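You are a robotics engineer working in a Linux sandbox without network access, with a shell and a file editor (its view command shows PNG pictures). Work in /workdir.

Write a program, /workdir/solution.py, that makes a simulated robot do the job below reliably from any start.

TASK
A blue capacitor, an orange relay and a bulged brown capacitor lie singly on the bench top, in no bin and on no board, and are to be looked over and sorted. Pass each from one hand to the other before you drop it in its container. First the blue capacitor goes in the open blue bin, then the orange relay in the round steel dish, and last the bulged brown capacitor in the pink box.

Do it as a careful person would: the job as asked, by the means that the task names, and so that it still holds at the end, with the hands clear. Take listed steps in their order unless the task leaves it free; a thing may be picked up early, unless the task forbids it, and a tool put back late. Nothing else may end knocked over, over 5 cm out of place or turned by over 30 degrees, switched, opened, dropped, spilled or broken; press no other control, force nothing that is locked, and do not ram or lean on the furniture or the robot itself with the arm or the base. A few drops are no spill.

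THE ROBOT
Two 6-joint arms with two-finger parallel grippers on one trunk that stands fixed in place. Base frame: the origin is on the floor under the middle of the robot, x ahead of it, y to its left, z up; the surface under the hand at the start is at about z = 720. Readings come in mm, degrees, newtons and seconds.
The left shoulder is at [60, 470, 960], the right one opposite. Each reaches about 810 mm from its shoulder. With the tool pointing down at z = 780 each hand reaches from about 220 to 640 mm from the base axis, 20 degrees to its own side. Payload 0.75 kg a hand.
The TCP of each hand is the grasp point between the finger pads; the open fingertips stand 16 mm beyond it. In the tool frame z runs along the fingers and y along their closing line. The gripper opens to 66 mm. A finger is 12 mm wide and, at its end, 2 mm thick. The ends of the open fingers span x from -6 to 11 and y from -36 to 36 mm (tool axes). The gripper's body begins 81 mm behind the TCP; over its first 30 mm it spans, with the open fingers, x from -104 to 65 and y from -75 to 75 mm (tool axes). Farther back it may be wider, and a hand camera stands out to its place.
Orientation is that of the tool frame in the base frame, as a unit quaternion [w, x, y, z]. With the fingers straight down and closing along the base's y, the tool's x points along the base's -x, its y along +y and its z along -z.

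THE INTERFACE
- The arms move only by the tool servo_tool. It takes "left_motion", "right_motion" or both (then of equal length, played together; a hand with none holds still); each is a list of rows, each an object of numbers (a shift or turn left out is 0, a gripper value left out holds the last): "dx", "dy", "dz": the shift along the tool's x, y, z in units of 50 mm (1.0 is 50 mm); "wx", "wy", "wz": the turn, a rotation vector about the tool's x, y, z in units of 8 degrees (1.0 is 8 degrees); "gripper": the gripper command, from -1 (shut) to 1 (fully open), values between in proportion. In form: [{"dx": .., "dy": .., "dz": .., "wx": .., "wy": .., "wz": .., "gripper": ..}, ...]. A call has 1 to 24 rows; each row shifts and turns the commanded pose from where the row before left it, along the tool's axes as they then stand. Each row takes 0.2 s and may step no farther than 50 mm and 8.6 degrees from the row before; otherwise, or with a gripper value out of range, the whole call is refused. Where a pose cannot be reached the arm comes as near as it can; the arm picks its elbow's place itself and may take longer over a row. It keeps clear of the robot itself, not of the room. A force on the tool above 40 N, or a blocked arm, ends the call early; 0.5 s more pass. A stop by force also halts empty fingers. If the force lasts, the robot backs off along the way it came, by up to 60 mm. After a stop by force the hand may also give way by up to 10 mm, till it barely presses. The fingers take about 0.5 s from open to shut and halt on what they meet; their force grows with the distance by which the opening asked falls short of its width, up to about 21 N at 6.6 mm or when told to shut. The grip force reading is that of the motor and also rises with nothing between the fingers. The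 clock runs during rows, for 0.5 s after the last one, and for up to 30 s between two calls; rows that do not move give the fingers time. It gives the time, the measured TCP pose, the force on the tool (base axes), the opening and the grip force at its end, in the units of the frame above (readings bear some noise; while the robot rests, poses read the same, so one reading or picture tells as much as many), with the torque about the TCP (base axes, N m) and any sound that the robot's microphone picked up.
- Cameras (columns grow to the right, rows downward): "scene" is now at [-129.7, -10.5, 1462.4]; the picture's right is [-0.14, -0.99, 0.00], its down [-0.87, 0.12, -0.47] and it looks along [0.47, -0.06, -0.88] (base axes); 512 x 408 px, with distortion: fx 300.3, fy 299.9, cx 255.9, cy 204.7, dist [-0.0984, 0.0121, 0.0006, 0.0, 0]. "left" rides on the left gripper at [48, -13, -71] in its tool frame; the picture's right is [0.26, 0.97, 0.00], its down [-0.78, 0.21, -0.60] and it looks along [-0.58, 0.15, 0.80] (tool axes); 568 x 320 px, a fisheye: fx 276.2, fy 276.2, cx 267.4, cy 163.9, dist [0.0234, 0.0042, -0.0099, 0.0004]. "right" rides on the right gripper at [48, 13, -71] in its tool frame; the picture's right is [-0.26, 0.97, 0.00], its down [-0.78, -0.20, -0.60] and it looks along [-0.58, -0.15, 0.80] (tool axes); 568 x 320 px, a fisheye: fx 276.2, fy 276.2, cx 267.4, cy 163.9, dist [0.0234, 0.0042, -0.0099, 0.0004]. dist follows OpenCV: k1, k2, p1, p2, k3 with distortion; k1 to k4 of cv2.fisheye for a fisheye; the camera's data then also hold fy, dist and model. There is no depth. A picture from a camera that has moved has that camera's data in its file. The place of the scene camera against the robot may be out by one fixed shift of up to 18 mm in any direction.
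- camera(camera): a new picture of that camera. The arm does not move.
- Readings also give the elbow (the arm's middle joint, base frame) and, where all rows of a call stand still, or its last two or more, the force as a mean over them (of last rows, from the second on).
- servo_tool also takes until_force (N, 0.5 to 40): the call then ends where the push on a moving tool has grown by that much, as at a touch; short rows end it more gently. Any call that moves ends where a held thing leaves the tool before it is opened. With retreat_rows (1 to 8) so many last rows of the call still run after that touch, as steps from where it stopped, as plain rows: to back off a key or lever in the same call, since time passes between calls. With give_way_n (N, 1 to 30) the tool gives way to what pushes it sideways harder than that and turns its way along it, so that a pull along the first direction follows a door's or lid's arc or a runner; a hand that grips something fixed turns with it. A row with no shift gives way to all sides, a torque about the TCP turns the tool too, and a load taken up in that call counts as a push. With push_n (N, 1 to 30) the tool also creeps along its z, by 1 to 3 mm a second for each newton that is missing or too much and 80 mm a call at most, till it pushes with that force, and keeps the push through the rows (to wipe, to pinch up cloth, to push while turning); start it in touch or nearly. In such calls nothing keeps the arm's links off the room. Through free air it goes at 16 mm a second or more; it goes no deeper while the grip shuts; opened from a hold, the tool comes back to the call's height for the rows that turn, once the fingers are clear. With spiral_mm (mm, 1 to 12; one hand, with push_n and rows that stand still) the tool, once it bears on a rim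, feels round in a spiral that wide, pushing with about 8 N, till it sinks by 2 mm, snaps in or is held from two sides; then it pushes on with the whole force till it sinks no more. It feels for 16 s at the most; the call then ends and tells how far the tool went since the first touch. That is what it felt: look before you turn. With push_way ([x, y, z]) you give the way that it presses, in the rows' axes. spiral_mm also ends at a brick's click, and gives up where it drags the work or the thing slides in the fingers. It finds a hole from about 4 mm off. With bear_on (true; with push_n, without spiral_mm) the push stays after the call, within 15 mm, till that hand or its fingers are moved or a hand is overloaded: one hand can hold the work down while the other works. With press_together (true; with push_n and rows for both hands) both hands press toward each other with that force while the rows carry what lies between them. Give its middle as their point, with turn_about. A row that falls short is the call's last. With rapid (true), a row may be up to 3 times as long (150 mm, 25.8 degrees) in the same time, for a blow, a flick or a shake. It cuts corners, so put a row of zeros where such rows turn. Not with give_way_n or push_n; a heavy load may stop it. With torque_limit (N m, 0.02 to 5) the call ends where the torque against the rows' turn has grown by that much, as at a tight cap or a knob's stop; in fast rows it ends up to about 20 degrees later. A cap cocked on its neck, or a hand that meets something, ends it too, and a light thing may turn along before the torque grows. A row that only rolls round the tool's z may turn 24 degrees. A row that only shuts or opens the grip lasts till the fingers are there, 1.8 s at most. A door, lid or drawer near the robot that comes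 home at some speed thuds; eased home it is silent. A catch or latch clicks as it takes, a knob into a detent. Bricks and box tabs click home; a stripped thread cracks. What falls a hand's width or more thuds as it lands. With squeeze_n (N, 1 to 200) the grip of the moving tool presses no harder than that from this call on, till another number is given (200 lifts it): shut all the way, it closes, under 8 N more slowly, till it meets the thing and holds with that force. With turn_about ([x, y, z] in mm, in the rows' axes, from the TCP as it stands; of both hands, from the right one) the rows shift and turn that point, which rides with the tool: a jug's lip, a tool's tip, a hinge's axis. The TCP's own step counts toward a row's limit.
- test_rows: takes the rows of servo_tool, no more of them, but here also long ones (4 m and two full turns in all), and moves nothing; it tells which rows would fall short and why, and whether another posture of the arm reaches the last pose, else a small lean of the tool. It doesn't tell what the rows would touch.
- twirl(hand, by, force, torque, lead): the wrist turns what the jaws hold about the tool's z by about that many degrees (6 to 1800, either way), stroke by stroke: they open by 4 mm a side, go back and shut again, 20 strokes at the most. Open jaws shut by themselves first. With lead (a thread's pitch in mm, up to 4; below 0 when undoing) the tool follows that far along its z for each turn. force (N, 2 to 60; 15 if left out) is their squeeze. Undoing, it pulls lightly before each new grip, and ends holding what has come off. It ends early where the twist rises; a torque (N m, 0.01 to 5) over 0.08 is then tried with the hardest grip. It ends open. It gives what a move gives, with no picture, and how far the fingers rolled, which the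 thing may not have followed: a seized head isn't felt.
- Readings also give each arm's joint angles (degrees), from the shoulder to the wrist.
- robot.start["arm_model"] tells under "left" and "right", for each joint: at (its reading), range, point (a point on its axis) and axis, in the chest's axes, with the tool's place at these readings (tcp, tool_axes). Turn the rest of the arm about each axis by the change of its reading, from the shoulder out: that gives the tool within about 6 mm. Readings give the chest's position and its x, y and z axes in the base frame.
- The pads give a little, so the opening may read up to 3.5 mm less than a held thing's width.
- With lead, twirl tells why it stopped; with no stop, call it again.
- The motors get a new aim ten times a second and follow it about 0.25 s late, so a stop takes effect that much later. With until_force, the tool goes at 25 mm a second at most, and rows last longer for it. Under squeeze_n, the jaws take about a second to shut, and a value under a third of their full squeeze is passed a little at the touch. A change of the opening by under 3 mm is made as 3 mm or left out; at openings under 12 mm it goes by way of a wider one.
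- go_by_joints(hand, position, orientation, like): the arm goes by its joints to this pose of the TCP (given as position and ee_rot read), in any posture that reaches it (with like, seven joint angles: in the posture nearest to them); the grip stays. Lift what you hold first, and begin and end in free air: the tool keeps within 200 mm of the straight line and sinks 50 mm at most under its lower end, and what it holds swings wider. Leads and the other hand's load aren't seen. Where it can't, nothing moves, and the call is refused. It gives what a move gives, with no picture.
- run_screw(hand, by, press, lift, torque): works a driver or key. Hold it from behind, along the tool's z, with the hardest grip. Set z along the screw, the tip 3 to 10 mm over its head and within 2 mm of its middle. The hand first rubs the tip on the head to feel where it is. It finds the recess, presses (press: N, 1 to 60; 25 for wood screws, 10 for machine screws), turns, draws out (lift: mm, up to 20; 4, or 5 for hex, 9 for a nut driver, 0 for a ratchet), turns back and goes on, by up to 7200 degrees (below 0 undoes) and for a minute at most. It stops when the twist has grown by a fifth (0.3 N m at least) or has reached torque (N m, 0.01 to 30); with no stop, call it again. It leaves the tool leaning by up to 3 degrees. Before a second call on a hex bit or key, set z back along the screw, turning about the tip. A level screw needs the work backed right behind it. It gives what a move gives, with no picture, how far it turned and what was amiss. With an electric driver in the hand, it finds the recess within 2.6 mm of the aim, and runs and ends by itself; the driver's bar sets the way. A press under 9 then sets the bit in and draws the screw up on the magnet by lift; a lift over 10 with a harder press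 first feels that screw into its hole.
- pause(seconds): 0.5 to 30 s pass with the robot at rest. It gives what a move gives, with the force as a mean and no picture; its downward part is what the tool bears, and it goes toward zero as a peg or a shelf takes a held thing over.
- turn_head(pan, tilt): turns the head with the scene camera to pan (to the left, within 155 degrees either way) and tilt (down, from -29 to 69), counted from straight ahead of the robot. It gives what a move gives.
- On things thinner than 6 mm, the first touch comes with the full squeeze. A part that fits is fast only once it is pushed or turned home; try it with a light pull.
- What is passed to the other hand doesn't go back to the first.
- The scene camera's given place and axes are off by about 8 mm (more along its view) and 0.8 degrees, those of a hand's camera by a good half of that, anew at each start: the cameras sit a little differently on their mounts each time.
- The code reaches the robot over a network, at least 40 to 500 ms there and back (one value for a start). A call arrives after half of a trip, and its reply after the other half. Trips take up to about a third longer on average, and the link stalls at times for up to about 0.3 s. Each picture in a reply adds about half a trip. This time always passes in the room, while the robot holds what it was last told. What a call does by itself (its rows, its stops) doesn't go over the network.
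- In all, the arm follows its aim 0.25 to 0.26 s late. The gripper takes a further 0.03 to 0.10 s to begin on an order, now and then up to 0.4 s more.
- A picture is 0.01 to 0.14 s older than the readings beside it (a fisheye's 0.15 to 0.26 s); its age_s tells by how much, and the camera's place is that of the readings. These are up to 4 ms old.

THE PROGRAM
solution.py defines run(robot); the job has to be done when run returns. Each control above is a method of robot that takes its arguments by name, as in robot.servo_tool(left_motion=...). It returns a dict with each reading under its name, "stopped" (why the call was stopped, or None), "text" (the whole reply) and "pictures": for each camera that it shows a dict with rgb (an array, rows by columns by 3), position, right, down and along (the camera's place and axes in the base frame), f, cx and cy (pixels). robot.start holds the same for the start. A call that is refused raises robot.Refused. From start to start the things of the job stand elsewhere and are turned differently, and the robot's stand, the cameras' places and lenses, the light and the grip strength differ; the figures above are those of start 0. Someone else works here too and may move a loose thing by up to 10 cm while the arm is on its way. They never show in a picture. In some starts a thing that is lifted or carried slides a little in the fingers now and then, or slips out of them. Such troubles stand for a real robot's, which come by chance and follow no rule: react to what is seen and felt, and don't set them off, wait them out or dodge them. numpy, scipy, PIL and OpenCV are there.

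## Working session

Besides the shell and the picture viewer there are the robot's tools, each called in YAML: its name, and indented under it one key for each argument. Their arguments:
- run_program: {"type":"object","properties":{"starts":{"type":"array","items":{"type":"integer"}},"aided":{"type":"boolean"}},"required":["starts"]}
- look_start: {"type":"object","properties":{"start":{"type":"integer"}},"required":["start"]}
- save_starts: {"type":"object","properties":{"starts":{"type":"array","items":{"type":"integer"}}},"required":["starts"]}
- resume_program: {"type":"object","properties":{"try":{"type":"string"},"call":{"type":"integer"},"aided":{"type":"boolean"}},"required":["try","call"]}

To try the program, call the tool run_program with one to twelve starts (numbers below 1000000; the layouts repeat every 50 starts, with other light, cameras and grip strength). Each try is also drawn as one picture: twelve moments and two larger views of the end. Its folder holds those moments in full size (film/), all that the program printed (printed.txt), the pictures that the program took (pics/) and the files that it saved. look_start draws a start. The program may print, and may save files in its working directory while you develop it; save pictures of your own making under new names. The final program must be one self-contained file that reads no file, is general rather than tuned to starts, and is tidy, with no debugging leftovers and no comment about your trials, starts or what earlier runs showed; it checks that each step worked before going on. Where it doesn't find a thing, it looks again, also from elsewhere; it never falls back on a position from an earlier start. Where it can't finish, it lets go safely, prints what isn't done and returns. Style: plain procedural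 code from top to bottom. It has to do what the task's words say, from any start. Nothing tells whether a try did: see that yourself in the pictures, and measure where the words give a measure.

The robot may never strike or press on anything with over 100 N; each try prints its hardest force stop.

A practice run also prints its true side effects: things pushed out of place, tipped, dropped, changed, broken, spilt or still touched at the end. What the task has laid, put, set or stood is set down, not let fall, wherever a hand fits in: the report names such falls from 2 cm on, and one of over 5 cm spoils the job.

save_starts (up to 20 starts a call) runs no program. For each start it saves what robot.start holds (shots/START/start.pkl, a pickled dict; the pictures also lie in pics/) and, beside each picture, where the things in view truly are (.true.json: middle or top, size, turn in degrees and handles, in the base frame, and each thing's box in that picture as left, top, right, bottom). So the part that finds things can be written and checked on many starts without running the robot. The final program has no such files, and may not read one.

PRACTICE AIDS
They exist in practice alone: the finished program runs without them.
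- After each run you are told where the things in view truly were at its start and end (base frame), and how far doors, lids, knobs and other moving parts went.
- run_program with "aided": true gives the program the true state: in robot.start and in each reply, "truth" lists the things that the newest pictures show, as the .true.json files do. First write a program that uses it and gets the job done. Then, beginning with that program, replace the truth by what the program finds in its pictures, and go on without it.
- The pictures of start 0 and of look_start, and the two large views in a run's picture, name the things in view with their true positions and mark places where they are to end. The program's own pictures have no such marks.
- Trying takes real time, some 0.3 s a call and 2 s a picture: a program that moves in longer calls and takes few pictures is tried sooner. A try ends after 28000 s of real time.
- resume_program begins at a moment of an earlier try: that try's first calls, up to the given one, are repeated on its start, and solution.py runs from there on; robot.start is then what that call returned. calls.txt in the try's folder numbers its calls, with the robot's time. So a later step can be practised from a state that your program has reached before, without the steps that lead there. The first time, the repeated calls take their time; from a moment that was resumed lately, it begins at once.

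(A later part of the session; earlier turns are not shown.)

```bash
cd /workdir && cat src/d_job.py
```

```text
# ---------------------------------------------------------------- looking round

def above(tip, axes, height):
    """The pose drawn back along the fingers, slantwise so that the camera keeps the place well in view."""
    return tip + axes @ [0.2 * height, 0, -height], axes


def pose_over(hand, place, distance):
    """A pose that shows a place this far beyond the fingertips, clear of what they hold, or None out of reach."""
    aside = 0.33 * distance - 17 if state["held"] is None else 0.19 * distance - 29
    for axes in leaning_outward(hand, place):
        tip = place + axes @ [aside, 0, -distance]
        if reachable(hand, tip, axes) and tip[2] > TRAVEL_Z - 15:
            return tip, axes
    return None


def close_views(hand, thing):
    """Poses to look from at the place where a thing was last seen."""
    if thing is None:
        return []
    outward = unit(at_height(thing["place"] - state["shoulder"][hand], 0))
    poses = [pose_over(hand, thing["place"] + shift * outward, distance)
             for shift, distance in ((0, 110), (0, 210), (70, 210), (-70, 210))]
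    return [pose for pose in poses if pose]


def wide_views(hand):
    """Poses to look from all over this hand's side of the bench."""
    side = SIDE[hand]
    poses = [(np.array([x, side * y, SURVEY_Z]), facing(-side * np.radians(angle)))
             for x, y, angle in ((250, 110, 0), (365, 170, 0), (250, -20, 0), (330, 200, 90), (300, 330, 0),
                                 (420, 40, 0), (280, 40, 90))]
    return [pose for pose in poses if reachable(hand, *pose)]


def look_from(hand, poses, name):
    """Looks from one pose after another until a thing is seen; tells whether it was."""
    park(OTHER[hand])
    for pose in poses:
        travel(hand, *pose)
        if name in note_things(look(hand)):
            return True
    return False


def search(name, hands):
    """Looks for a thing where it was last seen, then everywhere."""
    known = state["parts"].get(name)
    return any(look_from(hand, close_views(hand, known) + wide_views(hand), name) for hand in hands)


def nearest_hand(place, hands):
    return min(hands, key=lambda hand: apart(place, state["shoulder"][hand]))


def locate(container, hands):
    """Finds a container and makes sure of it from close by; a place where it doesn't show from there is ruled out."""
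    for _ in range(5):
        if container not in state["containers"] and not search(container, hands):
            break
        known = state["containers"][container]
        hand = nearest_hand(known["place"], hands)
        if not look_from(hand, close_views(hand, known), container):
            state["ruled_out"][container].append(state["containers"].pop(container)["place"])
            state["best_match"][container] = 0.0
        elif apart(state["containers"][container]["place"], known["place"]) < 130:
            return True
    return False


# ---------------------------------------------------------------- picking up

def hand_points(width):
    """Points on the fingers, the camera and the front of the gripper's body, in the tool frame."""
    camera = level_grid((30.0, -25.0), (69.0, 26.0), 12.5, -58.0)
    bar = level_grid((-30.0, -75.0), (31.0, 76.0), 15, -81.0)
    mount = level_grid((-104.0, -30.0), (-30.0, 31.0), 15, -81.0)
    return np.vstack([points.reshape(-1, 3) for points in (finger_points(width), camera, bar, mount)])


def room_round(points, name):
    """The least gap from these points to the containers, the other parts and the robot's own platform."""
    gaps = [np.hypot(np.maximum(points[:, 0] - PLATFORM[0], 0), np.maximum(points[:, 2] - PLATFORM[1], 0)) - 2]
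    for container in state["containers"]:
        gaps.append(np.hypot(outside_rim(container, points) + 5, np.maximum(points[:, 2] - RIM_Z + 5, 0)) - 5)
    for other, part in state["parts"].items():
        if other != name:
            gaps.append(np.linalg.norm(points - part["place"], axis=1) - 17)
    return np.min(gaps)


def width_along(part, direction):
    return np.ptp(part["shape"]["corners"] @ (direction @ part["axes"]))


def yaw_of(part):
    return np.arctan2(part["axes"][1, 0], part["axes"][0, 0])


def grasp_pose(part, grasp):
    """The fingertips' pose for a grasp: by a side of the part, past its middle and just off what it rests on."""
    quarters = np.round((grasp["yaw"] - yaw_of(part)) / (np.pi / 2))
    axes = facing(yaw_of(part) + quarters * np.pi / 2 + grasp["skew"]) @ turn([0, grasp["tilt"], 0])
    depth = min(part["shape"]["size"][2] / 2 - 3.3 - 5 * abs(np.sin(grasp["tilt"])), 7)
    tip = part["place"] + axes[:, 2] * depth / np.cos(grasp["tilt"])
    return at_height(tip, max(tip[2], BENCH_Z)), axes


def room_for(name, grasp, tip, axes):
    """The least gap round the open hand, at a pose and on its way down to it."""
    points = (hand_points(grasp["width"] + grasp["spare"]) - TIP) @ axes.T
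    return min(room_round(above(tip, axes, height)[0] + points, name) for height in (0, 25, 45))


def grasps(hand, name, skews):
    """The grasps, so many degrees off square, that are within reach and keep clear of everything else."""
    part = state["parts"][name]
    now, now_axes = tool_pose(hand)
    for quarter, skew, tilt in product(range(4), np.radians(skews), np.radians(range(-36, 31, 6))):
        grasp = dict(yaw=yaw_of(part) + quarter * np.pi / 2, skew=skew, tilt=tilt)
        tip, axes = grasp_pose(part, grasp)
        if not (reachable(hand, tip, axes) and reachable(hand, *above(tip, axes, 100))):
            continue
        lined_up = (apart(above(tip, axes, HOVER)[0], now) < 18
                    and np.linalg.norm(turn_between(now_axes, axes)) < np.radians(15))
        awkward = 9 * abs(tilt) + 20 * abs(skew) + 3 * (quarter % 2) + 0.5 * abs(posture(hand, tip, axes)[5])
        for spare in (18, 11):
            grasp = dict(grasp, width=width_along(part, axes[:, 1]), spare=spare, lined_up=lined_up)
            room = room_for(name, grasp, tip, axes)
            if room > -2:
                yield dict(grasp, cost=awkward + 0.4 * (18 - spare) - min(room, 14) - 5 * lined_up)


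def choose_grasp(hand, name):
    return min(grasps(hand, name, (-20, -10, 0, 10, 20)), key=lambda grasp: grasp["cost"], default=None)


def ease(hand, name, place):
    """How well a hand could get at a part that lay here."""
    return min(room_round(place[None], name), 70) - max(0, apart(place, state["shoulder"][hand]) - 520)


def choose_nudge(hand, name, picker):
    """A grasp whose open fingers can slide the part along their closing line to where it is easier to pick."""
    part = state["parts"][name]
    nudges = []
    for grasp in grasps(hand, name, (-30, -15, 0, 15, 30, 44)):
        tip, axes = grasp_pose(part, grasp)
        for way in np.outer((-60, -30, 30, 60), axes[:, 1]):
            gain = ease(picker, name, part["place"] + way) - ease(picker, name, part["place"])
            if gain > 8 and reachable(hand, tip + way, axes):
                nudges.append(dict(grasp, way=way, cost=grasp["cost"] - 0.4 * gain))
    for grasp in sorted(nudges, key=lambda grasp: grasp["cost"]):
        tip, axes = grasp_pose(part, grasp)
        if all(room_for(name, grasp, tip + share * grasp["way"], axes) > -2 for share in (1, 0.75, 0.5, 0.25)):
            return grasp
    return None


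def hover(hand, name, choose):
    """Hangs the hand over a part, lined up for a grasp that a look from there bears out; gives that grasp."""
    seen = False
    for _ in range(7):
        grasp = choose(hand, name)
        if grasp is None or seen and grasp["lined_up"]:
            return grasp
        travel(hand, *above(*grasp_pose(state["parts"][name], grasp), HOVER))
        seen = name in note_things(look(hand))
        if not (seen or search(name, [hand])):
            break
    return None


def descend(hand, name, grasp):
    """Lowers the open fingers round a part in steps, looking at each whether it is still where it was."""
    tip, axes = grasp_pose(state["parts"][name], grasp)
    for height, leeway in ((50, 12), (19, 8)):
        if not settle(hand, *above(tip, axes, height), within=2.5, stride=15.0, tries=3):
            return False
        view = look(hand)
        part = find_part(view, name) or still_there(view, name) and state["parts"][name]
        if not part:
            return False
        state["parts"][name] = part
        if apart(grasp_pose(part, grasp)[0], tip) > leeway or width_along(part, axes[:, 1]) > grasp["width"] + 8:
            return False
        tip, axes = grasp_pose(part, grasp)
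    return lower(hand, tip, axes)


def lower(hand, tip, axes):
    """Goes down to a pose, but eases off if the fingers touch down just short of it."""
    goal = tip
    for attempt in range(3):
        if not move(hand, goal, axes, stride=10.0):
            return False
        reached = tool_pose(hand)[0]
        if state["reading"][hand + "_wrist_force"][2] > 14:
            move(hand, at_height(tip, reached[2] + 1), axes)
            break
        goal = at_height(tip, max(tip[2], reached[2] - 1.5))
        if np.linalg.norm(reached - goal) < 2.2 and (attempt or reached[2] < tip[2] + 3):
            break
    return apart(reached, tip) < 5 and reached[2] < tip[2] + 12


def note_held(hand, part):
    """Remembers how a part sits in the fingers that have just centred and squared it."""
    tip, axes = tool_pose(hand)
    own_axes = axes.T @ part["axes"]
    gripped = np.abs(own_axes[1]).argmax()
    squaring = turn(np.cross(own_axes[:, gripped] * np.sign(own_axes[1, gripped]), [0, 1, 0]))
    place = axes.T @ (part["place"] - tip) * [1, 0, 1]
    state["held"] = dict(hand=hand, shape=part["shape"], place=place, axes=squaring @ own_axes)


def held_part(hand):
    tip, axes = tool_pose(hand)
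    held = state["held"]
    return dict(held, place=tip + axes @ held["place"], axes=axes @ held["axes"])


def straddle(hand, name, choose):
    """Gets the open fingers down on either side of a part; gives the grasp, or None."""
    park(OTHER[hand])
    for _ in range(4):
        grasp = hover(hand, name, choose)
        if grasp is None:
            return None
        grip(hand, grasp["width"] + grasp["spare"])
        if descend(hand, name, grasp):
            return grasp
        withdraw(hand)
    return None


def withdraw(hand):
    rise(hand)
    grip(hand, WIDE)


def pick(hand, name):
    """Picks a part up; gives the grasp, or None."""
    grasp = straddle(hand, name, choose_grasp)
    if grasp is None:
        return None
    part = state["parts"][name]
    width = part["shape"]["size"][np.abs(tool_pose(hand)[1][:, 1] @ part["axes"]).argmax()]
    grip(hand, 0)
    if holding(hand) and abs(opening(hand) + 1.5 - width) < 7:
        note_held(hand, part)
        state["lifted"].add(name)
        rise(hand)
        return grasp if holding(hand) else None
    grip(hand, grasp["width"] + grasp["spare"])
    withdraw(hand)
    return None


def nudge(picker, name):
    """Slides a part, without taking hold of it, toward where a hand can pick it up."""
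    choose = partial(choose_nudge, picker=picker)
    hand = OTHER[picker] if choose(OTHER[picker], name) else picker
    grasp = straddle(hand, name, choose)
    if grasp:
        tip, axes = grasp_pose(state["parts"][name], grasp)
        move(hand, tip + grasp["way"] + 2 * UP, axes, stride=6.0)
        move(hand, tool_pose(hand)[0] - 4 * unit(grasp["way"]), axes)
        state["parts"][name]["place"] = state["parts"][name]["place"] + grasp["way"]
        withdraw(hand)


# ---------------------------------------------------------------- passing

def passing_axes(giver, tilt, swivel):
    """The two hands' axes face to face, dipping a little, with the fingers crossed and the taker's camera below."""
    frames = []
    for hand in (giver, OTHER[giver]):
        along = turn([SIDE[hand] * np.radians(12), 0, 0]) @ [0, -SIDE[hand], 0]
        closing = -SIDE[hand] * UP if hand == giver else [SIDE[hand], 0, 0]
        frames.append(turn(swivel * UP) @ tool_axes(along, np.array(closing)))
    return frames[0] @ turn([0, tilt, 0]), frames[1]


def free_spot(name, near):
    """A place on the mat, close to this one, that is well away from the containers and the other parts."""
    spots = (near + level_grid((0.0, -60.0), (41.0, 61.0), 20, 0.0)).reshape(-1, 3)
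    spots = [spot for spot in spots if container_at(spot) is None] or [near]
    return max(spots, key=lambda spot: min(room_round(spot[None], name), 60) - 0.3 * apart(spot, near))


def hand_over(giver, name, grasp):
    """Passes the held part to the other hand, which feels its way in by its camera."""
    taker = OTHER[giver]
    middle = at_height(free_spot(name, MIDDLE), PASSING_Z)
    for swivel in np.radians([0, 10, -10, 20, -20, 30, -30]):
        giver_axes, axes = passing_axes(giver, grasp["tilt"], swivel)
        if reachable(giver, middle, giver_axes) and all(reachable(taker, middle - back * axes[:, 2], axes) for back in (0, 120)):
            break
    else:
        return False
    move(taker, middle - 150 * axes[:, 2] + 40 * UP, axes)
    move(giver, middle + 25 * UP, giver_axes)
    if not (holding(giver) and settle(giver, middle, giver_axes, within=5)):
        return False
    for _ in range(3):
        part = reach_in(taker, name, axes)
        if part:
            grip(taker, 0)
            if holding(taker) and abs(opening(taker) + 2 - width_along(part, axes[:, 1])) < 8:
                note_held(taker, part)
                grip(giver, WIDE)
                draw_back(giver)
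                return True
            grip(taker, WIDE)
        draw_back(taker)
        if not holding(giver):
            break
    return False


def reach_in(taker, name, axes):
    """Brings the open fingers round the part in the other hand; gives that part as last seen, or None."""
    part = expected = held_part(OTHER[taker])
    for back, doubt in ((90, 40), (45, 12), (20, 8)):
        if not (settle(taker, *above(part["place"], axes, back), within=3) and holding(OTHER[taker])):
            return None
        part = find_held(look(taker), name, dict(expected, place=part["place"]), doubt)
        if part is None:
            return None
    arrived = settle(taker, part["place"] + 11 * axes[:, 2], axes, stride=12.0, tries=3)
    return part if arrived and holding(OTHER[taker]) else None


def draw_back(hand):
    tip, axes = tool_pose(hand)
    move(hand, tip - 80 * axes[:, 2], axes)


# ---------------------------------------------------------------- putting down

def placing_pose(hand, place, floor, swivel=0.0):
    """The pose that holds the part just above a floor, with the fingers centred over this place at rim height.

    A hand that has to lean far to get there stays higher, to keep off the rim.
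    """
    held = state["held"]
    for axes in leaning_outward(hand, place, swivel):
        below = width_along(held, axes[2]) / 2 - axes[2] @ held["place"]
        tip_z = floor + 6 + max(below, 0) + max(0, 120 * (0.92 + axes[2, 2]))
        tip = at_height(place, RIM_Z - 10) + axes[:, 2] * (tip_z - RIM_Z + 10) / axes[2, 2]
        if reachable(hand, tip, axes) and reachable(hand, tip - 100 * axes[:, 2], axes):
            return tip, axes
    return None


def just_over(tip, axes):
    """The pose drawn back along the fingers until they and their load clear a container's rim."""
    return tip + axes[:, 2] * (RIM_Z + 17 - tip[2]) / axes[2, 2], axes


def release(hand, name, tip, axes):
    """Lowers the held part to a pose, opens the fingers just enough and draws them out."""
    arrived = lower(hand, tip, axes)
    if holding(hand):
        state["parts"][name] = held_part(hand)
        if arrived or tool_pose(hand)[0][2] < tip[2] + 10:
            grip(hand, opening(hand) + 8)
            withdraw(hand)
            state["held"] = None
            return True
    rise(hand)
    return False


def put_in(hand, name, container):
    """Carries the held part over its container, looks that it is centred there, and sets it in."""
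    for attempt in range(5):
        if not (holding(hand) and locate(container, [hand])):
            return False
        place = state["containers"][container]["place"]
        pose = placing_pose(hand, place, FLOOR_Z)
        if pose is None:
            continue
        travel(hand, *just_over(*pose))
        sight = find_container(look(hand), container)
        if sight:
            state["containers"][container] = sight
            pose = placing_pose(hand, sight["place"], FLOOR_Z)
        confirmed = apart(sight["place"], place) < 15 + 5 * attempt if sight else attempt > 0
        if confirmed and pose and holding(hand):
            settle(hand, *just_over(*pose), within=2.5, tries=3)
            if release(hand, name, *pose):
                return True
    return False


def set_down(hand, name):
    """Lays the held part on a free spot of the mat that both hands can reach."""
    park(OTHER[hand])
    travel(hand, *wide_views(hand)[0])
    note_things(look(hand))
    spots = (MIDDLE + level_grid((-40.0, -120.0), (61.0, 121.0), 20, 0.0)).reshape(-1, 3)
    poses = [placing_pose(hand, spot, BENCH_Z - 2, swivel)
             for spot in spots if container_at(spot) is None for swivel in np.radians([0, 45, 90, -45])]

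    def merit(pose):
        room = room_round(pose[0] + (hand_points(45) - TIP) @ pose[1].T, name)
        return min(room, 25) - 0.05 * apart(pose[0], MIDDLE)

    if any(poses):
        tip, axes = max(filter(None, poses), key=merit)
        travel(hand, tip - 70 * axes[:, 2], axes)
        release(hand, name, tip, axes)


# ---------------------------------------------------------------- the job

def sort_part(name, container):
    """Passes a part to the hand nearer its container and sets it in; tells whether that was done."""
    if not locate(container, HANDS):
        return False
    taker = nearest_hand(state["containers"][container]["place"], HANDS)
    giver, passed, placed = OTHER[taker], False, False
    for attempt in range(9):
        # Once it has been passed, a part that gets away is the second hand's to pick up.
        hand = taker if passed else giver
        if (attempt or name not in state["parts"]) and not search(name, (hand, OTHER[hand])):
            if placed:
                print("The %s was set in the %s, but does not show there now." % (name, container))
            return placed
        if passed and container_at(state["parts"][name]["place"]) == container:
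            return True
        grasp = pick(hand, name)
        if attempt and not (grasp or choose_grasp(hand, name)):
            nudge(hand, name)
        if grasp and not passed:
            passed = hand_over(giver, name, grasp)
        placed = bool(grasp) and passed and put_in(taker, name, container)
        empty_hands(name)
    return False


def empty_hands(name):
    """Sets down a part that is still held, and opens both hands."""
    for hand in HANDS:
        if state["held"] and holding(hand):
            set_down(hand, name)
    state["held"] = None
    for hand in HANDS:
        if opening(hand) < WIDE - 5:
            withdraw(hand)


def begin(robot):
    start = robot.start
    state.update(robot=robot, reading=start, held=None, lifted=set(), parts={}, containers={}, mount={}, mat={},
                 aim={}, sag={}, shoulder={}, best_match=dict.fromkeys(CONTAINERS, 0.0),
                 ruled_out={name: [] for name in CONTAINERS})
    for hand in HANDS:
        state["shoulder"][hand] = np.add(start["chest position"], start["arm_model"][hand]["point"][1])
        state["aim"][hand] = tool_pose(hand)
        state["sag"][hand] = JOINT_SAG.copy()
        measure_mount(hand, start["pictures"][hand])
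    for hand in HANDS:
        park(hand)
    for hand in HANDS:
        park(OTHER[hand])
        for pose in wide_views(hand)[:2]:
            travel(hand, *pose)
            note_things(look(hand))


def run(robot):
    begin(robot)
    jobs = list(JOBS)
    while jobs and sort_part(*jobs[0]):
        print("The %s is in the %s." % jobs.pop(0))
    for job in jobs:
        print("Not done: the %s is not known to be in the %s." % job)
    for hand in HANDS:
        park(hand)
```

```bash
cd /workdir && cat src/b_camera.py
```

```text
# ---------------------------------------------------------------- the hand cameras

def project(view, points):
    """The pixels at which a view shows these points."""
    x, y, z = np.moveaxis((points - view["eye"]) @ view["axes"], -1, 0)
    radius = np.hypot(x, y) + 1e-9
    angle = np.minimum(np.arctan2(radius, z), 1.4)
    scale = angle * np.polyval([*view["dist"][::-1], 1], angle ** 2) / radius
    return np.stack([view["cx"] + view["f"] * x * scale, view["cy"] + view["fy"] * y * scale], -1)


def on_level(view, pixel, z):
    """The place at this height that a pixel shows, or None if it looks too far up for that."""
    matrix = np.array([[view["f"], 0, view["cx"]], [0, view["fy"], view["cy"]], [0, 0, 1.0]])
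    flat = cv2.fisheye.undistortPoints(np.reshape(pixel, (1, 1, 2)), matrix, np.array(view["dist"], float))
    line = unit(view["axes"] @ np.r_[flat[0, 0], 1])
    return view["eye"] + line * (z - view["eye"][2]) / line[2] if line[2] < -0.55 else None


def sample(image, pixels, outside="nearest"):
    return map_coordinates(image.astype(np.float32, copy=False), [pixels[..., 1], pixels[..., 0]],
                           order=1, mode=outside)


def level_grid(low, high, cell, z):
    x, y = np.meshgrid(np.arange(low[0], high[0], cell), np.arange(low[1], high[1], cell))
    return np.stack([x, y, np.full_like(x, z)], -1)


def disc(diameter):
    size = int(diameter) // 2 * 2 + 1
    return cv2.getStructuringElement(cv2.MORPH_ELLIPSE, (size, size))


def camera_pose(picture):
    axes = np.column_stack([picture["right"], picture["down"], picture["along"]])
    return np.array(picture["position"], float), Rotation.from_matrix(axes).as_matrix()


def finger_outline(width, slide=0.0):
    """Points along the outline of both fingers in the tool frame, slid along it by a share of each edge."""
    points = []
    for side in (-1, 1):
        for (start, end), count in zip(FINGER_EDGES, (14, 5, 14)):
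            edge = np.linspace(start, end, count) - side * slide * (end - start)
            points.append((edge + [0, width / 2, 0]) * [1, side, 1])
    return np.vstack(points)


def measure_mount(hand, picture):
    """Finds where the camera truly sits on the hand, by fitting the outline of the dark fingers."""
    tip, axes = tool_pose(hand)
    eye, eye_axes = camera_pose(picture)
    given, given_axes = axes.T @ (eye - tip) + TIP, axes.T @ eye_axes
    points = finger_outline(opening(hand))

    def mount(change):
        return given + change[:3], turn(np.radians(change[3:])) @ given_axes

    def pixels(change, which=points):
        return project(dict(picture, eye=mount(change)[0], axes=mount(change)[1]), which)

    along = unit(pixels(np.zeros(6), finger_outline(opening(hand), 0.01)) - pixels(np.zeros(6)))
    outward = np.c_[along[:, 1], -along[:, 0]]
    light = cv2.GaussianBlur(picture["rgb"].max(2).astype(np.float32), (0, 0), 0.7)
    shifts = np.stack(np.meshgrid(*[np.arange(-16.0, 16.1)] * 3), -1).reshape(-1, 3)
    tried = pixels(np.zeros(6), points - shifts[:, None])
    level = np.log(light + 25)
    contrast = np.clip(sample(level, tried + 3 * outward) - sample(level, tried - 3 * outward), -1, 0.8)
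    change = np.r_[shifts[contrast.mean(1).argmax()], 0, 0, 0]
    for reach in (5, 3, 2):
        edge, found = nearest_edges(-light, pixels(change), outward, reach, 14)
        change = least_squares(
            lambda c: np.r_[((pixels(c) - edge) * outward).sum(1)[found], c * [0.05, 0.05, 0.05, 1, 1, 1]],
            change, loss="soft_l1", f_scale=0.5).x
    share = np.mean(found & (np.abs(((pixels(change) - edge) * outward).sum(1)) < 1))
    if share > state["mount"].get(hand, {"share": -1})["share"]:
        state["mount"][hand] = dict(share=share, pose=mount(change))


def nearest_edges(image, pixels, outward, reach, least):
    """Where the image falls off to its background on short lines through these pixels, and whether it does."""
    steps = np.arange(-reach, reach + 0.01, 0.25)
    way = outward[:, None]
    lines = pixels[:, None] + steps[:, None] * way
    fall = sample(image, lines - way) - sample(image, lines + way)
    best = (fall - 0.6 * np.maximum(sample(image, lines + 3 * way), 0)).argmax(1)
    each = np.arange(len(best))
    return lines[each, best], (fall[each, best] > least) & (best > 0) & (best < len(steps) - 1)


def measure_mat(view):
    """The commonest hue on the bench in front of the robot, which is that of the mat."""
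    pixels = project(view, level_grid((280.0, -250.0), (500.0, 300.0), 10, BENCH_Z))
    pixels = pixels[sample(view["clear"], pixels, "constant") > 0.99]
    hues = np.c_[sample(view["red"], pixels), sample(view["blue"], pixels)]
    alike = np.linalg.norm(hues[:, None] - hues, axis=-1) < 0.04
    return np.median(hues[alike[alike.sum(1).argmax()]], 0)


def in_the_way(hand):
    """Points round the stretches of the fingers and round the part that they hold, counted from the fingertips."""
    pieces = [finger[(finger[:, 2] > z - 26) & (finger[:, 2] < z + 4)] - TIP
              for finger in finger_points(opening(hand)) for z in (15, -8, -30, -55)]
    held = state["held"]
    if held and held["hand"] == hand:
        corners = np.array(list(product((-1, 1), repeat=3))) * (held["shape"]["size"] / 2 + 1.5)
        pieces.append(held["place"] + corners @ held["axes"].T)
    return pieces


def make_view(hand, picture):
    """Adds to a picture its camera's pose, where it is clear of the fingers, and its colours against the mat's."""
    tip, axes = tool_pose(hand)
    mount, mount_axes = state["mount"][hand]["pose"]
    view = dict(picture, eye=tip + axes @ (mount - TIP), axes=axes @ mount_axes)
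    rgb = picture["rgb"].astype(np.float32)
    level = np.log(cv2.GaussianBlur(rgb, (0, 0), 1.0) + 4)
    fingers = np.zeros(rgb.shape[:2], np.uint8)
    for points in in_the_way(hand):
        cv2.fillConvexPoly(fingers, cv2.convexHull(project(view, tip + points @ axes.T).astype(np.int32)), 1)
    view.update(red=level[..., 0] - level[..., 1], blue=level[..., 2] - level[..., 1],
                free=fingers == 0, clear=(fingers == 0) & (level.max(2) > np.log(45)))
    view["inner"] = cv2.erode(np.uint8(view["free"]), disc(7), borderValue=0) > 0
    if hand not in state["mat"]:
        state["mat"][hand] = measure_mat(view)
    red, blue = state["mat"][hand]
    view["red"] -= red
    view["blue"] -= blue
    view["mat"] = view["clear"] & (np.hypot(view["red"], view["blue"]) < 0.08)
    mat_levels = rgb[..., 1][view["mat"] & (rgb[..., 1] > 70)]
    brightness = np.median(mat_levels) if axes[2, 2] < -0.5 and len(mat_levels) > 5000 else 150.0
    view["light"] = cv2.GaussianBlur(rgb, (0, 0), 0.7) / np.float32(brightness * np.exp([red, 0, blue]))
    return view


def look(hand):
    picture = state["robot"].camera(camera=hand)["pictures"][hand]
    if hand not in state["mat"]:
        measure_mount(hand, picture)
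    return make_view(hand, picture)


def coloured(view, name):
    """The pixels that have the hue of a thing; red and blue are log ratios to green, counted from the mat's."""
    red, blue = view["red"], view["blue"]
    if name == "blue bin":
        return (blue + 0.75 * red > 0.1) & (blue > 0.1) & (red < 0.12)
    if name == "pink box":
        return (red > 0.27) & (blue > -0.12)
    if name == "steel dish":
        return (red - 0.5 * blue > 0.06) & (red < 0.27) & (blue > -0.2) & (blue < 0.04)
    if name == "blue capacitor":
        return (red < -0.13) & (blue + 0.75 * red < 0.08) & (view["light"][..., 2] > 0.35)
    least, yellowest = (0.33, 2.6) if name == "orange relay" else (0.2, 1.7)
    return (red > least) & (blue < -0.5 * least) & (blue > -yellowest * red) & (view["light"][..., 2] < 1)
```

```bash
cd /workdir && cat src/c_find.py
```

```text
# ---------------------------------------------------------------- finding the containers

# The rim, the turn after which it looks the same, and how much outer wall shows the container's
# own colour: the dish's only mirrors the mat.
CONTAINERS = {"blue bin": dict(rim=rectangle(210, 150), period=180, wall=50),
              "steel dish": dict(rim=circle(45.5), period=1, wall=0),
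              "pink box": dict(rim=rectangle(100, 100), period=90, wall=50)}
CELL = 2.0


def rim_of(name, yaw):
    return CONTAINERS[name]["rim"] @ turn(yaw * UP)[:2, :2].T


def container_template(name, yaw, to_eye):
    """Weights for a container's silhouette on the level of its rim, and against a band round it."""
    rim = rim_of(name, yaw)
    shrink = to_eye[2] / (to_eye[2] + CONTAINERS[name]["wall"])
    corners = np.vstack([rim, to_eye[:2] + (0.93 * rim - to_eye[:2]) * shrink]) / CELL
    half = int(np.abs(corners).max()) + 7
    inside = np.zeros((2 * half + 1, 2 * half + 1), np.uint8)
    cv2.fillConvexPoly(inside, cv2.convexHull(np.int32((corners + half) * 16)), 1, shift=4)
    band = cv2.dilate(inside, disc(11)) - inside
    return np.float32(inside / inside.sum() - band / band.sum()) / 2


def container_evidence(view, name):
    """From 1 where a pixel has a container's hue to -1 where it hasn't; shade, glare and parts tell little."""
    light = view["light"][..., 1]
    glare = light > 1.3 if name == "steel dish" else False
    telling = view["clear"] & ~(coloured(view, "blue capacitor") | coloured(view, "orange relay"))
    return telling * np.where(coloured(view, name), 1 - 1.2 * glare, -np.clip(2 * light - 0.7, 0.3, 1))


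def find_container(view, name):
    """The best match for a container in a view, or None. Far from its last place it has to beat all matches so far."""
    known = state["containers"].get(name)
    to_eye = (view["eye"][2] - RIM_Z) * UP
    low, high = np.clip(view["eye"][:2] + np.array([[-2], [2]]) * to_eye[2], *WORK_AREA)
    grid = level_grid(low - 120, high + 120, CELL, RIM_Z)
    moved = np.linalg.norm(grid - known["place"], axis=-1) if known else np.zeros(grid.shape[:2])
    to_beat = np.where(moved < 130, 0.15, state["best_match"][name]) + ~in_work_area(grid)
    for place in state["ruled_out"][name]:
        to_beat += np.linalg.norm(grid - place, axis=-1) < 45
    evidence = sample(container_evidence(view, name), project(view, grid), "constant")
    evidence *= np.linalg.norm(grid - view["eye"], axis=-1) < 2 * to_eye[2]
    yaws = np.radians(np.arange(0, CONTAINERS[name]["period"], 15))
    for spread in (12, 6, 0):
        matches = []
        for yaw in yaws:
            template = container_template(name, yaw, to_eye)
            score, seen = cv2.filter2D(evidence, -1, template), cv2.filter2D(np.abs(evidence), -1, np.abs(template))
            merit = np.where(score > to_beat, 2 * score - seen - 0.0003 * np.minimum(moved, 60), -9)
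            index = merit.argmax()
            matches.append((merit.flat[index], score.flat[index], seen.flat[index], index, yaw))
        merit, score, seen, index, yaw = max(matches)
        if merit == -9:
            return None
        place = grid.reshape(-1, 3)[index]
        to_eye = view["eye"] - place
        yaws = yaw + np.radians([-spread, -spread / 2, 0, spread / 2, spread] if len(yaws) > 1 else [0])
    least = 0.05 if known and apart(place, known["place"]) < 25 else 0.1
    if score < 0.2 or score * (score / seen - 0.5) < least:
        return None
    doubt = 0.08 * np.linalg.norm(to_eye) + 80 * max(0, 0.6 - seen)
    return dict(place=place, yaw=yaw, score=score, doubt=doubt)


def outside_rim(name, points):
    """How far points lie outside a container's rim as seen from above; less than zero inside it."""
    known = state["containers"][name]
    rim = rim_of(name, known["yaw"])
    middles = (rim + np.roll(rim, 1, 0)) / 2
    return ((points[..., :2] - known["place"][:2]) @ unit(middles).T - np.linalg.norm(middles, axis=1)).max(-1)


def container_at(place):
    return next((name for name in state["containers"] if outside_rim(name, place) < 0), None)


# ---------------------------------------------------------------- finding the parts

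def solid(ring, length, order, size, period, bare_end=False):
    """A part's coloured body at rest: a prism whose length and ring lie along the axes in this order.

    Its size is that of the whole part, pins and all; it looks the same after turning by its period.
    """
    count = len(ring)
    low, high = (np.c_[np.full(count, end), ring][:, np.argsort(order)] for end in (-length / 2, length / 2))
    following = np.roll(np.arange(count), -1)
    edges, faces = [], []
    for k, n in enumerate(following):
        edges += [(low[k], low[n]), (high[k], high[n]), (low[n], high[n])]
        faces += [(k, count), (k, count + 1), (k, n)]
    middles = np.vstack([(low + high + low[following] + high[following]) / 4, low.mean(0), high.mean(0)])
    corners = np.vstack([low, high])
    return dict(size=np.array(size, float), corners=corners * size / np.ptp(corners, axis=0), period=period,
                edges=np.array(edges), faces=np.array(faces), middles=middles,
                coloured=np.r_[np.ones(count + 1, bool), not bare_end])


# The ways in which each part can rest, the likeliest first; and the mix of red, green and blue that
# is strong on it, with the range of that strength on the bench.
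CAPACITOR = (solid(circle(8.9), 23.7, (0, 1, 2), (28, 18, 18), 180),
             solid(circle(8.9), 23.7, (2, 0, 1), (18, 18, 28), 1))
BULGED = (solid(circle(8.8), 22.5, (0, 1, 2), (28, 18, 18), 360, bare_end=True),)
RELAY = (solid(rectangle(29, 15), 19.4, (0, 1, 2), (24, 29, 15), 360, bare_end=True),
         solid(rectangle(29, 15), 19.4, (2, 1, 0), (15, 29, 24), 180),
         solid(rectangle(29, 15), 19.4, (0, 2, 1), (24, 15, 29), 360, bare_end=True))
PARTS = {"blue capacitor": dict(rests=CAPACITOR, mix=(-1, 1, 0), strength=(0.08, 1.0), striped=True),
         "orange relay": dict(rests=RELAY, mix=(1, 0, -1.24), strength=(0.6, 3.0), striped=False),
         "brown capacitor": dict(rests=BULGED, mix=(1, 0, -1.24), strength=(0.1, 0.6), striped=True)}
WAYS = circle(1, 36)


def patches(view, name, distance, striped=False, strict=False):
    """The patches with a part's hue; with its white stripe if striped, without tinted shade and mirror images if strict.

    Each has a convex outline, the directions in which a finger or the picture's edge cuts that short,
    the strength of its colour and an image that is about 1 on it.
    """
    strength = view["light"] @ np.float32(PARTS[name]["mix"])
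    scale = view["f"] / distance
    faintest, window = (0.65, 50) if strict else (0.33, 16)
    seeds = np.where(coloured(view, name) & view["free"] & (strength > 0.06), strength, np.float32(0))
    seeds = cv2.morphologyEx(seeds, cv2.MORPH_OPEN, np.ones((2, 2)))
    seeds = np.uint8(seeds > faintest * cv2.dilate(seeds, np.ones((int(window * scale) + 1,) * 2)))
    gap = disc((11 if PARTS[name]["striped"] else 2) * scale)
    count, labels, stats, _ = cv2.connectedComponentsWithStats(cv2.morphologyEx(seeds, cv2.MORPH_CLOSE, gap))
    for label in range(1, count):
        core = seeds * (labels == label)
        if not (25 < stats[label, cv2.CC_STAT_AREA] / scale ** 2 < 2000 and core.any()):
            continue
        level = np.percentile(strength[core > 0], 60)
        image = np.clip(strength / level, -0.5, 1)
        near = cv2.dilate(core, disc(5))
        if striped:
            near = cv2.dilate(core, disc(18 * scale)) * ((near > 0) | (view["red"] < 0.22)) * ~coloured(view, "blue bin")
            pale = view["light"][..., 0] / np.percentile(view["light"][..., 0][near > 0], 60)
            image = np.maximum(image, np.clip((pale - 1.15) / 0.25, 0, 1)) * near
            image = cv2.morphologyEx(image, cv2.MORPH_CLOSE, disc(2 + 2 * scale))
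        pieces = cv2.connectedComponents(near * view["free"] * (image > faintest))[1]
        shares = np.bincount(pieces[core > 0], minlength=pieces.max() + 1) / core.sum()
        body = cv2.findNonZero(np.uint8((shares[pieces] > 0.08) & (pieces > 0)))
        if body is not None:
            hull = cv2.convexHull(body)[:, 0]
            farthest = hull[(hull @ WAYS.T).argmax(0)]
            cut = ~view["inner"][farthest[:, 1], farthest[:, 0]]
            if cut.mean() < 0.7:
                yield dict(hull=hull.astype(float), cut=cut, level=level, image=image, strict=strict)


def middle_of(patch):
    return (patch["hull"].min(0) + patch["hull"].max(0)) / 2


def changed(part, change):
    return dict(part, place=part["place"] + change[:3], axes=turn(np.radians(change[3:])) @ part["axes"])


def end_for_end(part):
    """A part's axes, and those of the part turned end for end if it then looks different."""
    return [part["axes"] @ turn(np.radians(flip) * UP) for flip in range(0, part["shape"]["period"], 180)]


def part_pixels(view, part, points):
    return project(view, part["place"] + points @ part["axes"].T)


def bounding_edges(view, part):
    """The edges round the coloured faces that a view shows of a part, and the middle of the face inside each."""
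    shape = part["shape"]
    eye = part["axes"].T @ (view["eye"] - part["place"])
    shown = (shape["coloured"] & (((eye - shape["middles"]) * shape["middles"]).sum(1) > 0))[shape["faces"]]
    bounding = shown.sum(1) == 1
    return shape["edges"][bounding], shape["middles"][shape["faces"][bounding][shown[bounding]]]


def hull_misfit(view, part, patch):
    """How much farther the part's colour should reach than a patch does, in each direction."""
    corners = bounding_edges(view, part)[0].reshape(-1, 3)
    pixels = part_pixels(view, part, np.vstack([corners, np.zeros(3)]))
    misfit = (pixels @ WAYS.T).max(0) - (patch["hull"] @ WAYS.T).max(0)
    return np.where(patch["cut"] & (misfit > 0), 0.25 * misfit, misfit)


def outline(view, part):
    """Points round a part's colour, in its own frame, and the way out in the picture at each."""
    points = []
    for (start, end), middle in zip(*bounding_edges(view, part)):
        count = max(1, round(np.linalg.norm(end - start) / 1.5))
        for share in (np.arange(count) + 0.5) / count:
            point = start + share * (end - start)
            points.append((point, point + 0.01 * (end - start), point + 0.01 * (middle - point)))
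    points = np.reshape(points, (-1, 3, 3))
    pixels, ahead, inside = np.moveaxis(part_pixels(view, part, points), 1, 0)
    outward = unit(ahead - pixels)[:, ::-1] * [1, -1]
    return points[:, 0], -outward * np.sign(((inside - pixels) * outward).sum(1))[:, None]


def fit_part(view, part, patch, doubt):
    """Moves a part onto a patch, then onto the edges there; doubt is how far it may be off (mm, degrees)."""
    doubt = np.array(doubt, float)
    change = least_squares(lambda c: np.r_[hull_misfit(view, changed(part, c), patch), 3 * c / doubt],
                           np.zeros(6), x_scale=doubt).x

    def pixels(c):
        return part_pixels(view, changed(part, c), points)

    scale = view["f"] / np.linalg.norm(part["place"] + change[:3] - view["eye"])
    coarse = max(1, 0.6 * scale)
    for reach in (3 * coarse, 2 * coarse):
        points, outward = outline(view, changed(part, change))
        edge, found = nearest_edges(patch["image"], pixels(change), outward, reach, 0.12)
        change = least_squares(lambda c: np.r_[((pixels(c) - edge) * outward).sum(1)[found], 2 * c / doubt],
                               change, loss="cauchy", f_scale=0.35 * reach, x_scale=doubt).x
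    fitted = changed(part, change)
    close = found & (np.abs(((pixels(change) - edge) * outward).sum(1)) < 1.5 * coarse)
    misfit = np.sqrt(np.mean(hull_misfit(view, fitted, patch) ** 2))
    return dict(fitted, share=close.sum() / max(1, len(close)), misfit=misfit / scale)


def fit_resting(view, shape, patch, near, floor):
    """Fits of a part that rests on a level in one way, near a place, at the turns that suit the patch.

    A part that looks a little too large or too small may leave that level in the fit, and is put back on it after.
    """
    height = floor + shape["size"][2] / 2

    def on_floor(place):
        return view["eye"] + (place - view["eye"]) * (height - view["eye"][2]) / (place[2] - view["eye"][2])

    def width_misfit(part):
        misfit = hull_misfit(view, part, patch)
        return np.linalg.norm(misfit + np.roll(misfit, len(WAYS) // 2))

    yaws = np.radians(np.arange(0, shape["period"], 10))
    best = min((dict(shape=shape, place=on_floor(near), axes=turn(yaw * UP)) for yaw in yaws), key=width_misfit)
    fits = [fit_part(view, dict(best, axes=axes), patch, (20, 20, 1, 2, 2, 20)) for axes in end_for_end(best)]
    return [dict(fit, place=on_floor(fit["place"])) for fit in fits if abs(fit["place"][2] - height) < 22]


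def lies_on(view, place, container):
    """Whether the mat, or that container, shows round a place, as it doesn't round the parts on a circuit board."""
    ground = view["mat"] if container is None else view["clear"] & coloured(view, container)
    least = {None: 0.4, "steel dish": 0.1}.get(container, 0.55)
    pixels = project(view, at_height(place, BENCH_Z) + np.c_[circle(30), np.zeros(32)])
    return sample(ground, pixels, "constant").sum() > least * sample(view["clear"], pixels, "constant").sum()


def find_part(view, name):
    """The likeliest sight of a part that rests on the mat or, once it has been lifted, in a container; or None."""
    least, most = PARTS[name]["strength"]
    distance, lifted = view["eye"][2] - BENCH_Z, name in state["lifted"]
    sights = []
    for patch in [*patches(view, name, distance, PARTS[name]["striped"]), *patches(view, name, distance, strict=True)]:
        place = on_level(view, middle_of(patch), BENCH_Z + 9)
        if place is None or not least < patch["level"] < most:
            continue
        within = container_at(place)
        if not ((lifted if within else in_work_area(place)) and lies_on(view, place, within)):
            continue
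        for rank, shape in enumerate(PARTS[name]["rests"]):
            unlikely = (rank > 0) * (0.25 if lifted else 0.6) + 0.2 * patch["strict"] + apart(place, MIDDLE) / 600
            for sight in fit_resting(view, shape, patch, place, FLOOR_Z if within else BENCH_Z):
                quality = sight["share"] - sight["misfit"] / 4
                if quality > (-0.2 if (name, within) in JOBS else 0.2):
                    sights.append(dict(sight, score=quality - unlikely))
    return max(sights, key=lambda sight: sight["score"], default=None)


def still_there(view, name):
    """Whether a part's hue shows where the part was last seen."""
    middle = state["parts"][name]["place"] + level_grid((-6.0, -6.0), (7.0, 7.0), 2, 4.0)
    return sample(coloured(view, name), project(view, middle)).mean() > 0.3


def find_held(view, name, expected, doubt):
    """A part in the other hand, which may have pivoted and lie off its expected place by twice the doubt, or None."""
    distance = np.linalg.norm(expected["place"] - view["eye"])
    pixel = project(view, expected["place"])
    turns = [turn(np.radians(pivot) * UP) @ axes for pivot in (-15, 0, 15) for axes in end_for_end(expected)]
    sights = [fit_part(view, dict(expected, axes=axes), patch, (doubt, doubt, doubt, 3, 8, 5))
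              for patch in patches(view, name, distance) for axes in turns
              if np.linalg.norm(middle_of(patch) - pixel) < 2 * doubt * view["f"] / distance]

    def offset(sight):
        return np.linalg.norm(sight["place"] - expected["place"]) / doubt

    sights = [sight for sight in sights if sight["misfit"] < 3.5 and offset(sight) < 2]
    return min(sights, key=lambda sight: sight["misfit"] + 0.1 * offset(sight), default=None)


def note_things(view):
    """Remembers all that a view shows, unless a better sight of it agrees; gives the names."""
    names = []
    for name in CONTAINERS:
        sight, known = find_container(view, name), state["containers"].get(name)
        if sight:
            names.append(name)
            state["best_match"][name] = max(state["best_match"][name], sight["score"])
            if not known or known["doubt"] > 0.7 * sight["doubt"] or apart(sight["place"], known["place"]) > sight["doubt"]:
                state["containers"][name] = sight
    for name in PARTS:
        sight = find_part(view, name)
        if sight:
            names.append(name)
            state["parts"][name] = sight
    return names
```

View /workdir/runs/025_start73/film.png

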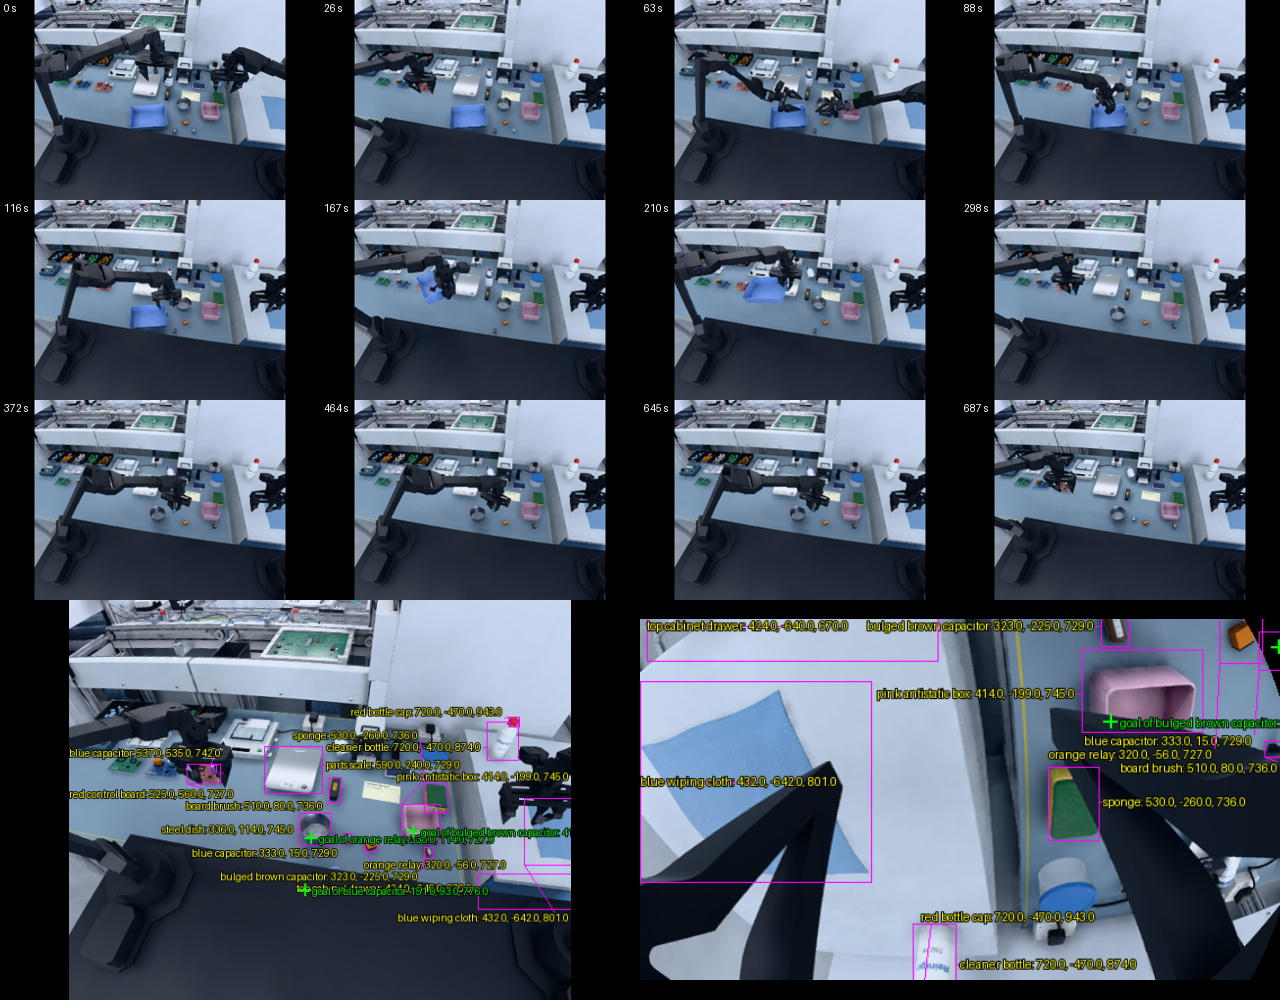

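```bash
cd /workdir && cat src/y_drop.py src/z_debug.py build.sh; cat tmp/pv.py tmp/cs.py; python tmp/pv.py 25.73 3 0.8 53 55 102 104 106 108 110 112 120
```

```text
# ---- practice only: lets the part go once per part, to try the recovery
_servo = servo
DROPS = {}
def servo(hand, rows):
    ok = _servo(hand, rows)
    held = state.get('held')
    hand = held and held['hand']
    if held and 'gripper' not in rows[0] and holding(hand):
        name = STATE_NAME[0]
        if name not in DROPS:
            rng = np.random.default_rng(int(state['robot'].start['left_position'][0] * 10) + len(DROPS))
            DROPS[name] = rng.choice(['pick', 'hand_over', 'hand_over', 'taken'])
        where = DROPS[name]
        if where and (where in STACK or where == 'taken' and 'put_in' in STACK):
            DROPS[name] = None
            print('DROP', name[:6], where, ncalls(), tool_pose(hand)[0])
            _servo(hand, [{'gripper': 1.0}]); _servo(hand, [{'gripper': -1.0}])
    return ok
STATE_NAME = [None]
_sort = sort_part
def sort_part(name, container):
    STATE_NAME[0] = name
    return _sort(name, container)


# ---- practice only
import pickle, time, traceback, functools
np.set_printoptions(precision=1, suppress=True, linewidth=170)
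LOG = []
STACK = []
FAILS = []
def _tap(robot):
    class Tap:
        start = robot.start
        Refused = robot.Refused
        def __getattr__(self, name):
            f = getattr(robot, name)
            def g(**k):
                if len(LOG) > 2500: raise RuntimeError('too many calls')
                try:
                    r = f(**k)
                except robot.Refused as e:
                    print('REFUSED', name, STACK, str(e)[:150]); raise
                LOG.append(dict(call=name, args=k, reply=r, reading=state.get('reading'), stack=list(STACK), mount=dict(state.get('mount', {})),
                                mat=dict(state.get('mat', {})), parts={n: {k: v for k, v in p.items()} for n, p in state.get('parts', {}).items()},
                                containers=dict(state.get('containers', {})), held=state.get('held'), lifted=set(state.get('lifted', ()))))
                if name == 'camera' and r.get('truth') and state.get('held') and STACK[-1:] == ['put_in']:
                    h = state['held']['hand']; tip, axes = tool_pose(h)
                    t = min(r['truth'], key=lambda t: np.linalg.norm(np.array(t.get('centre', [0, 0, 0])) - tip))
                    print('HELD', t['name'][:6], axes.T @ (np.array(t['centre']) - tip), 'est', state['held']['place'], 'o', opening(h))
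                if r.get('stopped'): print('STOP', ncalls(), STACK, r['stopped'][17:62])
                return r
            return g
    LOG.append(dict(call='start', reply=robot.start))
    return Tap()
def ncalls(): return sum(e['call'] not in ('note', 'start') for e in LOG)
def _wrap(name, loud):
    f = globals()[name]
    def g(*a, **k):
        STACK.append(name)
        try:
            r = f(*a, **k)
        finally:
            STACK.pop()
        LOG.append(dict(call='note', name=name, args=[x for x in a if not (isinstance(x, dict) and 'rgb' in x) and not callable(x)], result=r, stack=list(STACK)))
        if loud and not r and (not FAILS or FAILS[-1] != ncalls()):
            FAILS.append(ncalls())
            if len(FAILS) < 9: print('F', name, [x[:6] for x in a if isinstance(x, str)], STACK[-1:], ncalls())
        return r
    globals()[name] = g
for _n in ('locate', 'search', 'hover', 'descend', 'pick', 'hand_over', 'reach_in', 'release', 'put_in', 'settle', 'move', 'find_held', 'lower'): _wrap(_n, True)
for _n in ('set_down', 'park', 'find_part', 'find_container', 'choose_grasp', 'choose_nudge', 'nudge', 'sort_part'): _wrap(_n, False)
_run = run
def run(robot):
    try:
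        _run(_tap(robot))
    except Exception:
        print(traceback.format_exc()[-500:])
    finally:
        print('calls', ncalls(), 't', state['reading']['t'])
        pickle.dump(LOG, open('log.pkl', 'wb'))
#!/bin/sh
cd /workdir
cat src/a_base.py src/b_camera.py src/c_find.py src/d_job.py > src/_all.py
if [ "$1" = debug ]; then cat src/_all.py src/z_debug.py $2 > solution.py; else cp src/_all.py solution.py; fi
python -m py_compile solution.py
# usage: run cols scale calls...  -> whole pictures
exec(open('/workdir/tmp/lg.py').read().split("if __name__")[0])
sys.path.insert(0,'/workdir/tmp'); from mont import mont
L=load(sys.argv[1]); ims=[]
for e in L:
    if e['call']=='camera' and (str(e['n']) in sys.argv[4:] or sys.argv[4]=='all'):
        im=list(e['reply']['pictures'].values())[0]['rgb'].copy(); cv2.putText(im,f"{e['n']} {e['args']['camera'][0]} {e['stack'][-1:]}",(20,18),0,.6,(255,255,0),2); ims.append(im)
mont(ims,'/workdir/tmp/b.png',int(sys.argv[2]),float(sys.argv[3]))
# usage: run name calls... -> pictures with the sight drawn
exec(open('/workdir/tmp/lg.py').read().split("if __name__")[0])
sys.path.insert(0,'/workdir/tmp'); from mont import mont
L=load(sys.argv[1]); ims=[]; name=[n for n in CONTAINERS if sys.argv[2] in n][0]
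for i,e in enumerate(L):
    if e['call']=='camera' and str(e['n']) in sys.argv[3:]:
        v=view_of(e); im=v['rgb'].copy()
        ev=container_evidence(v,name); im[ev>0.5]=im[ev>0.5]//2+np.array([0,120,0],np.uint8)
        s=next((x['result'] for x in L[i:] if x['n']==e['n'] and x['call']=='note' and x['name']=='find_container' and x['args'][0]==name),None)
        if s:
            r=rim_of(name,s['yaw']); cv2.polylines(im,[project(v,s['place']+np.c_[r,0*r[:,0]]).astype(np.int32)],True,(255,0,0),1)
        cv2.putText(im,f"{e['n']} {fmt(s)}",(20,18),0,.6,(255,255,0),2); ims.append(im)
mont(ims,'/workdir/tmp/b.png',2,1.0)
```

```bash
cd /workdir && python tmp/pv.py 25.73 2 1.0 74 92 95 97 102 110
```

```text
(no output)
```

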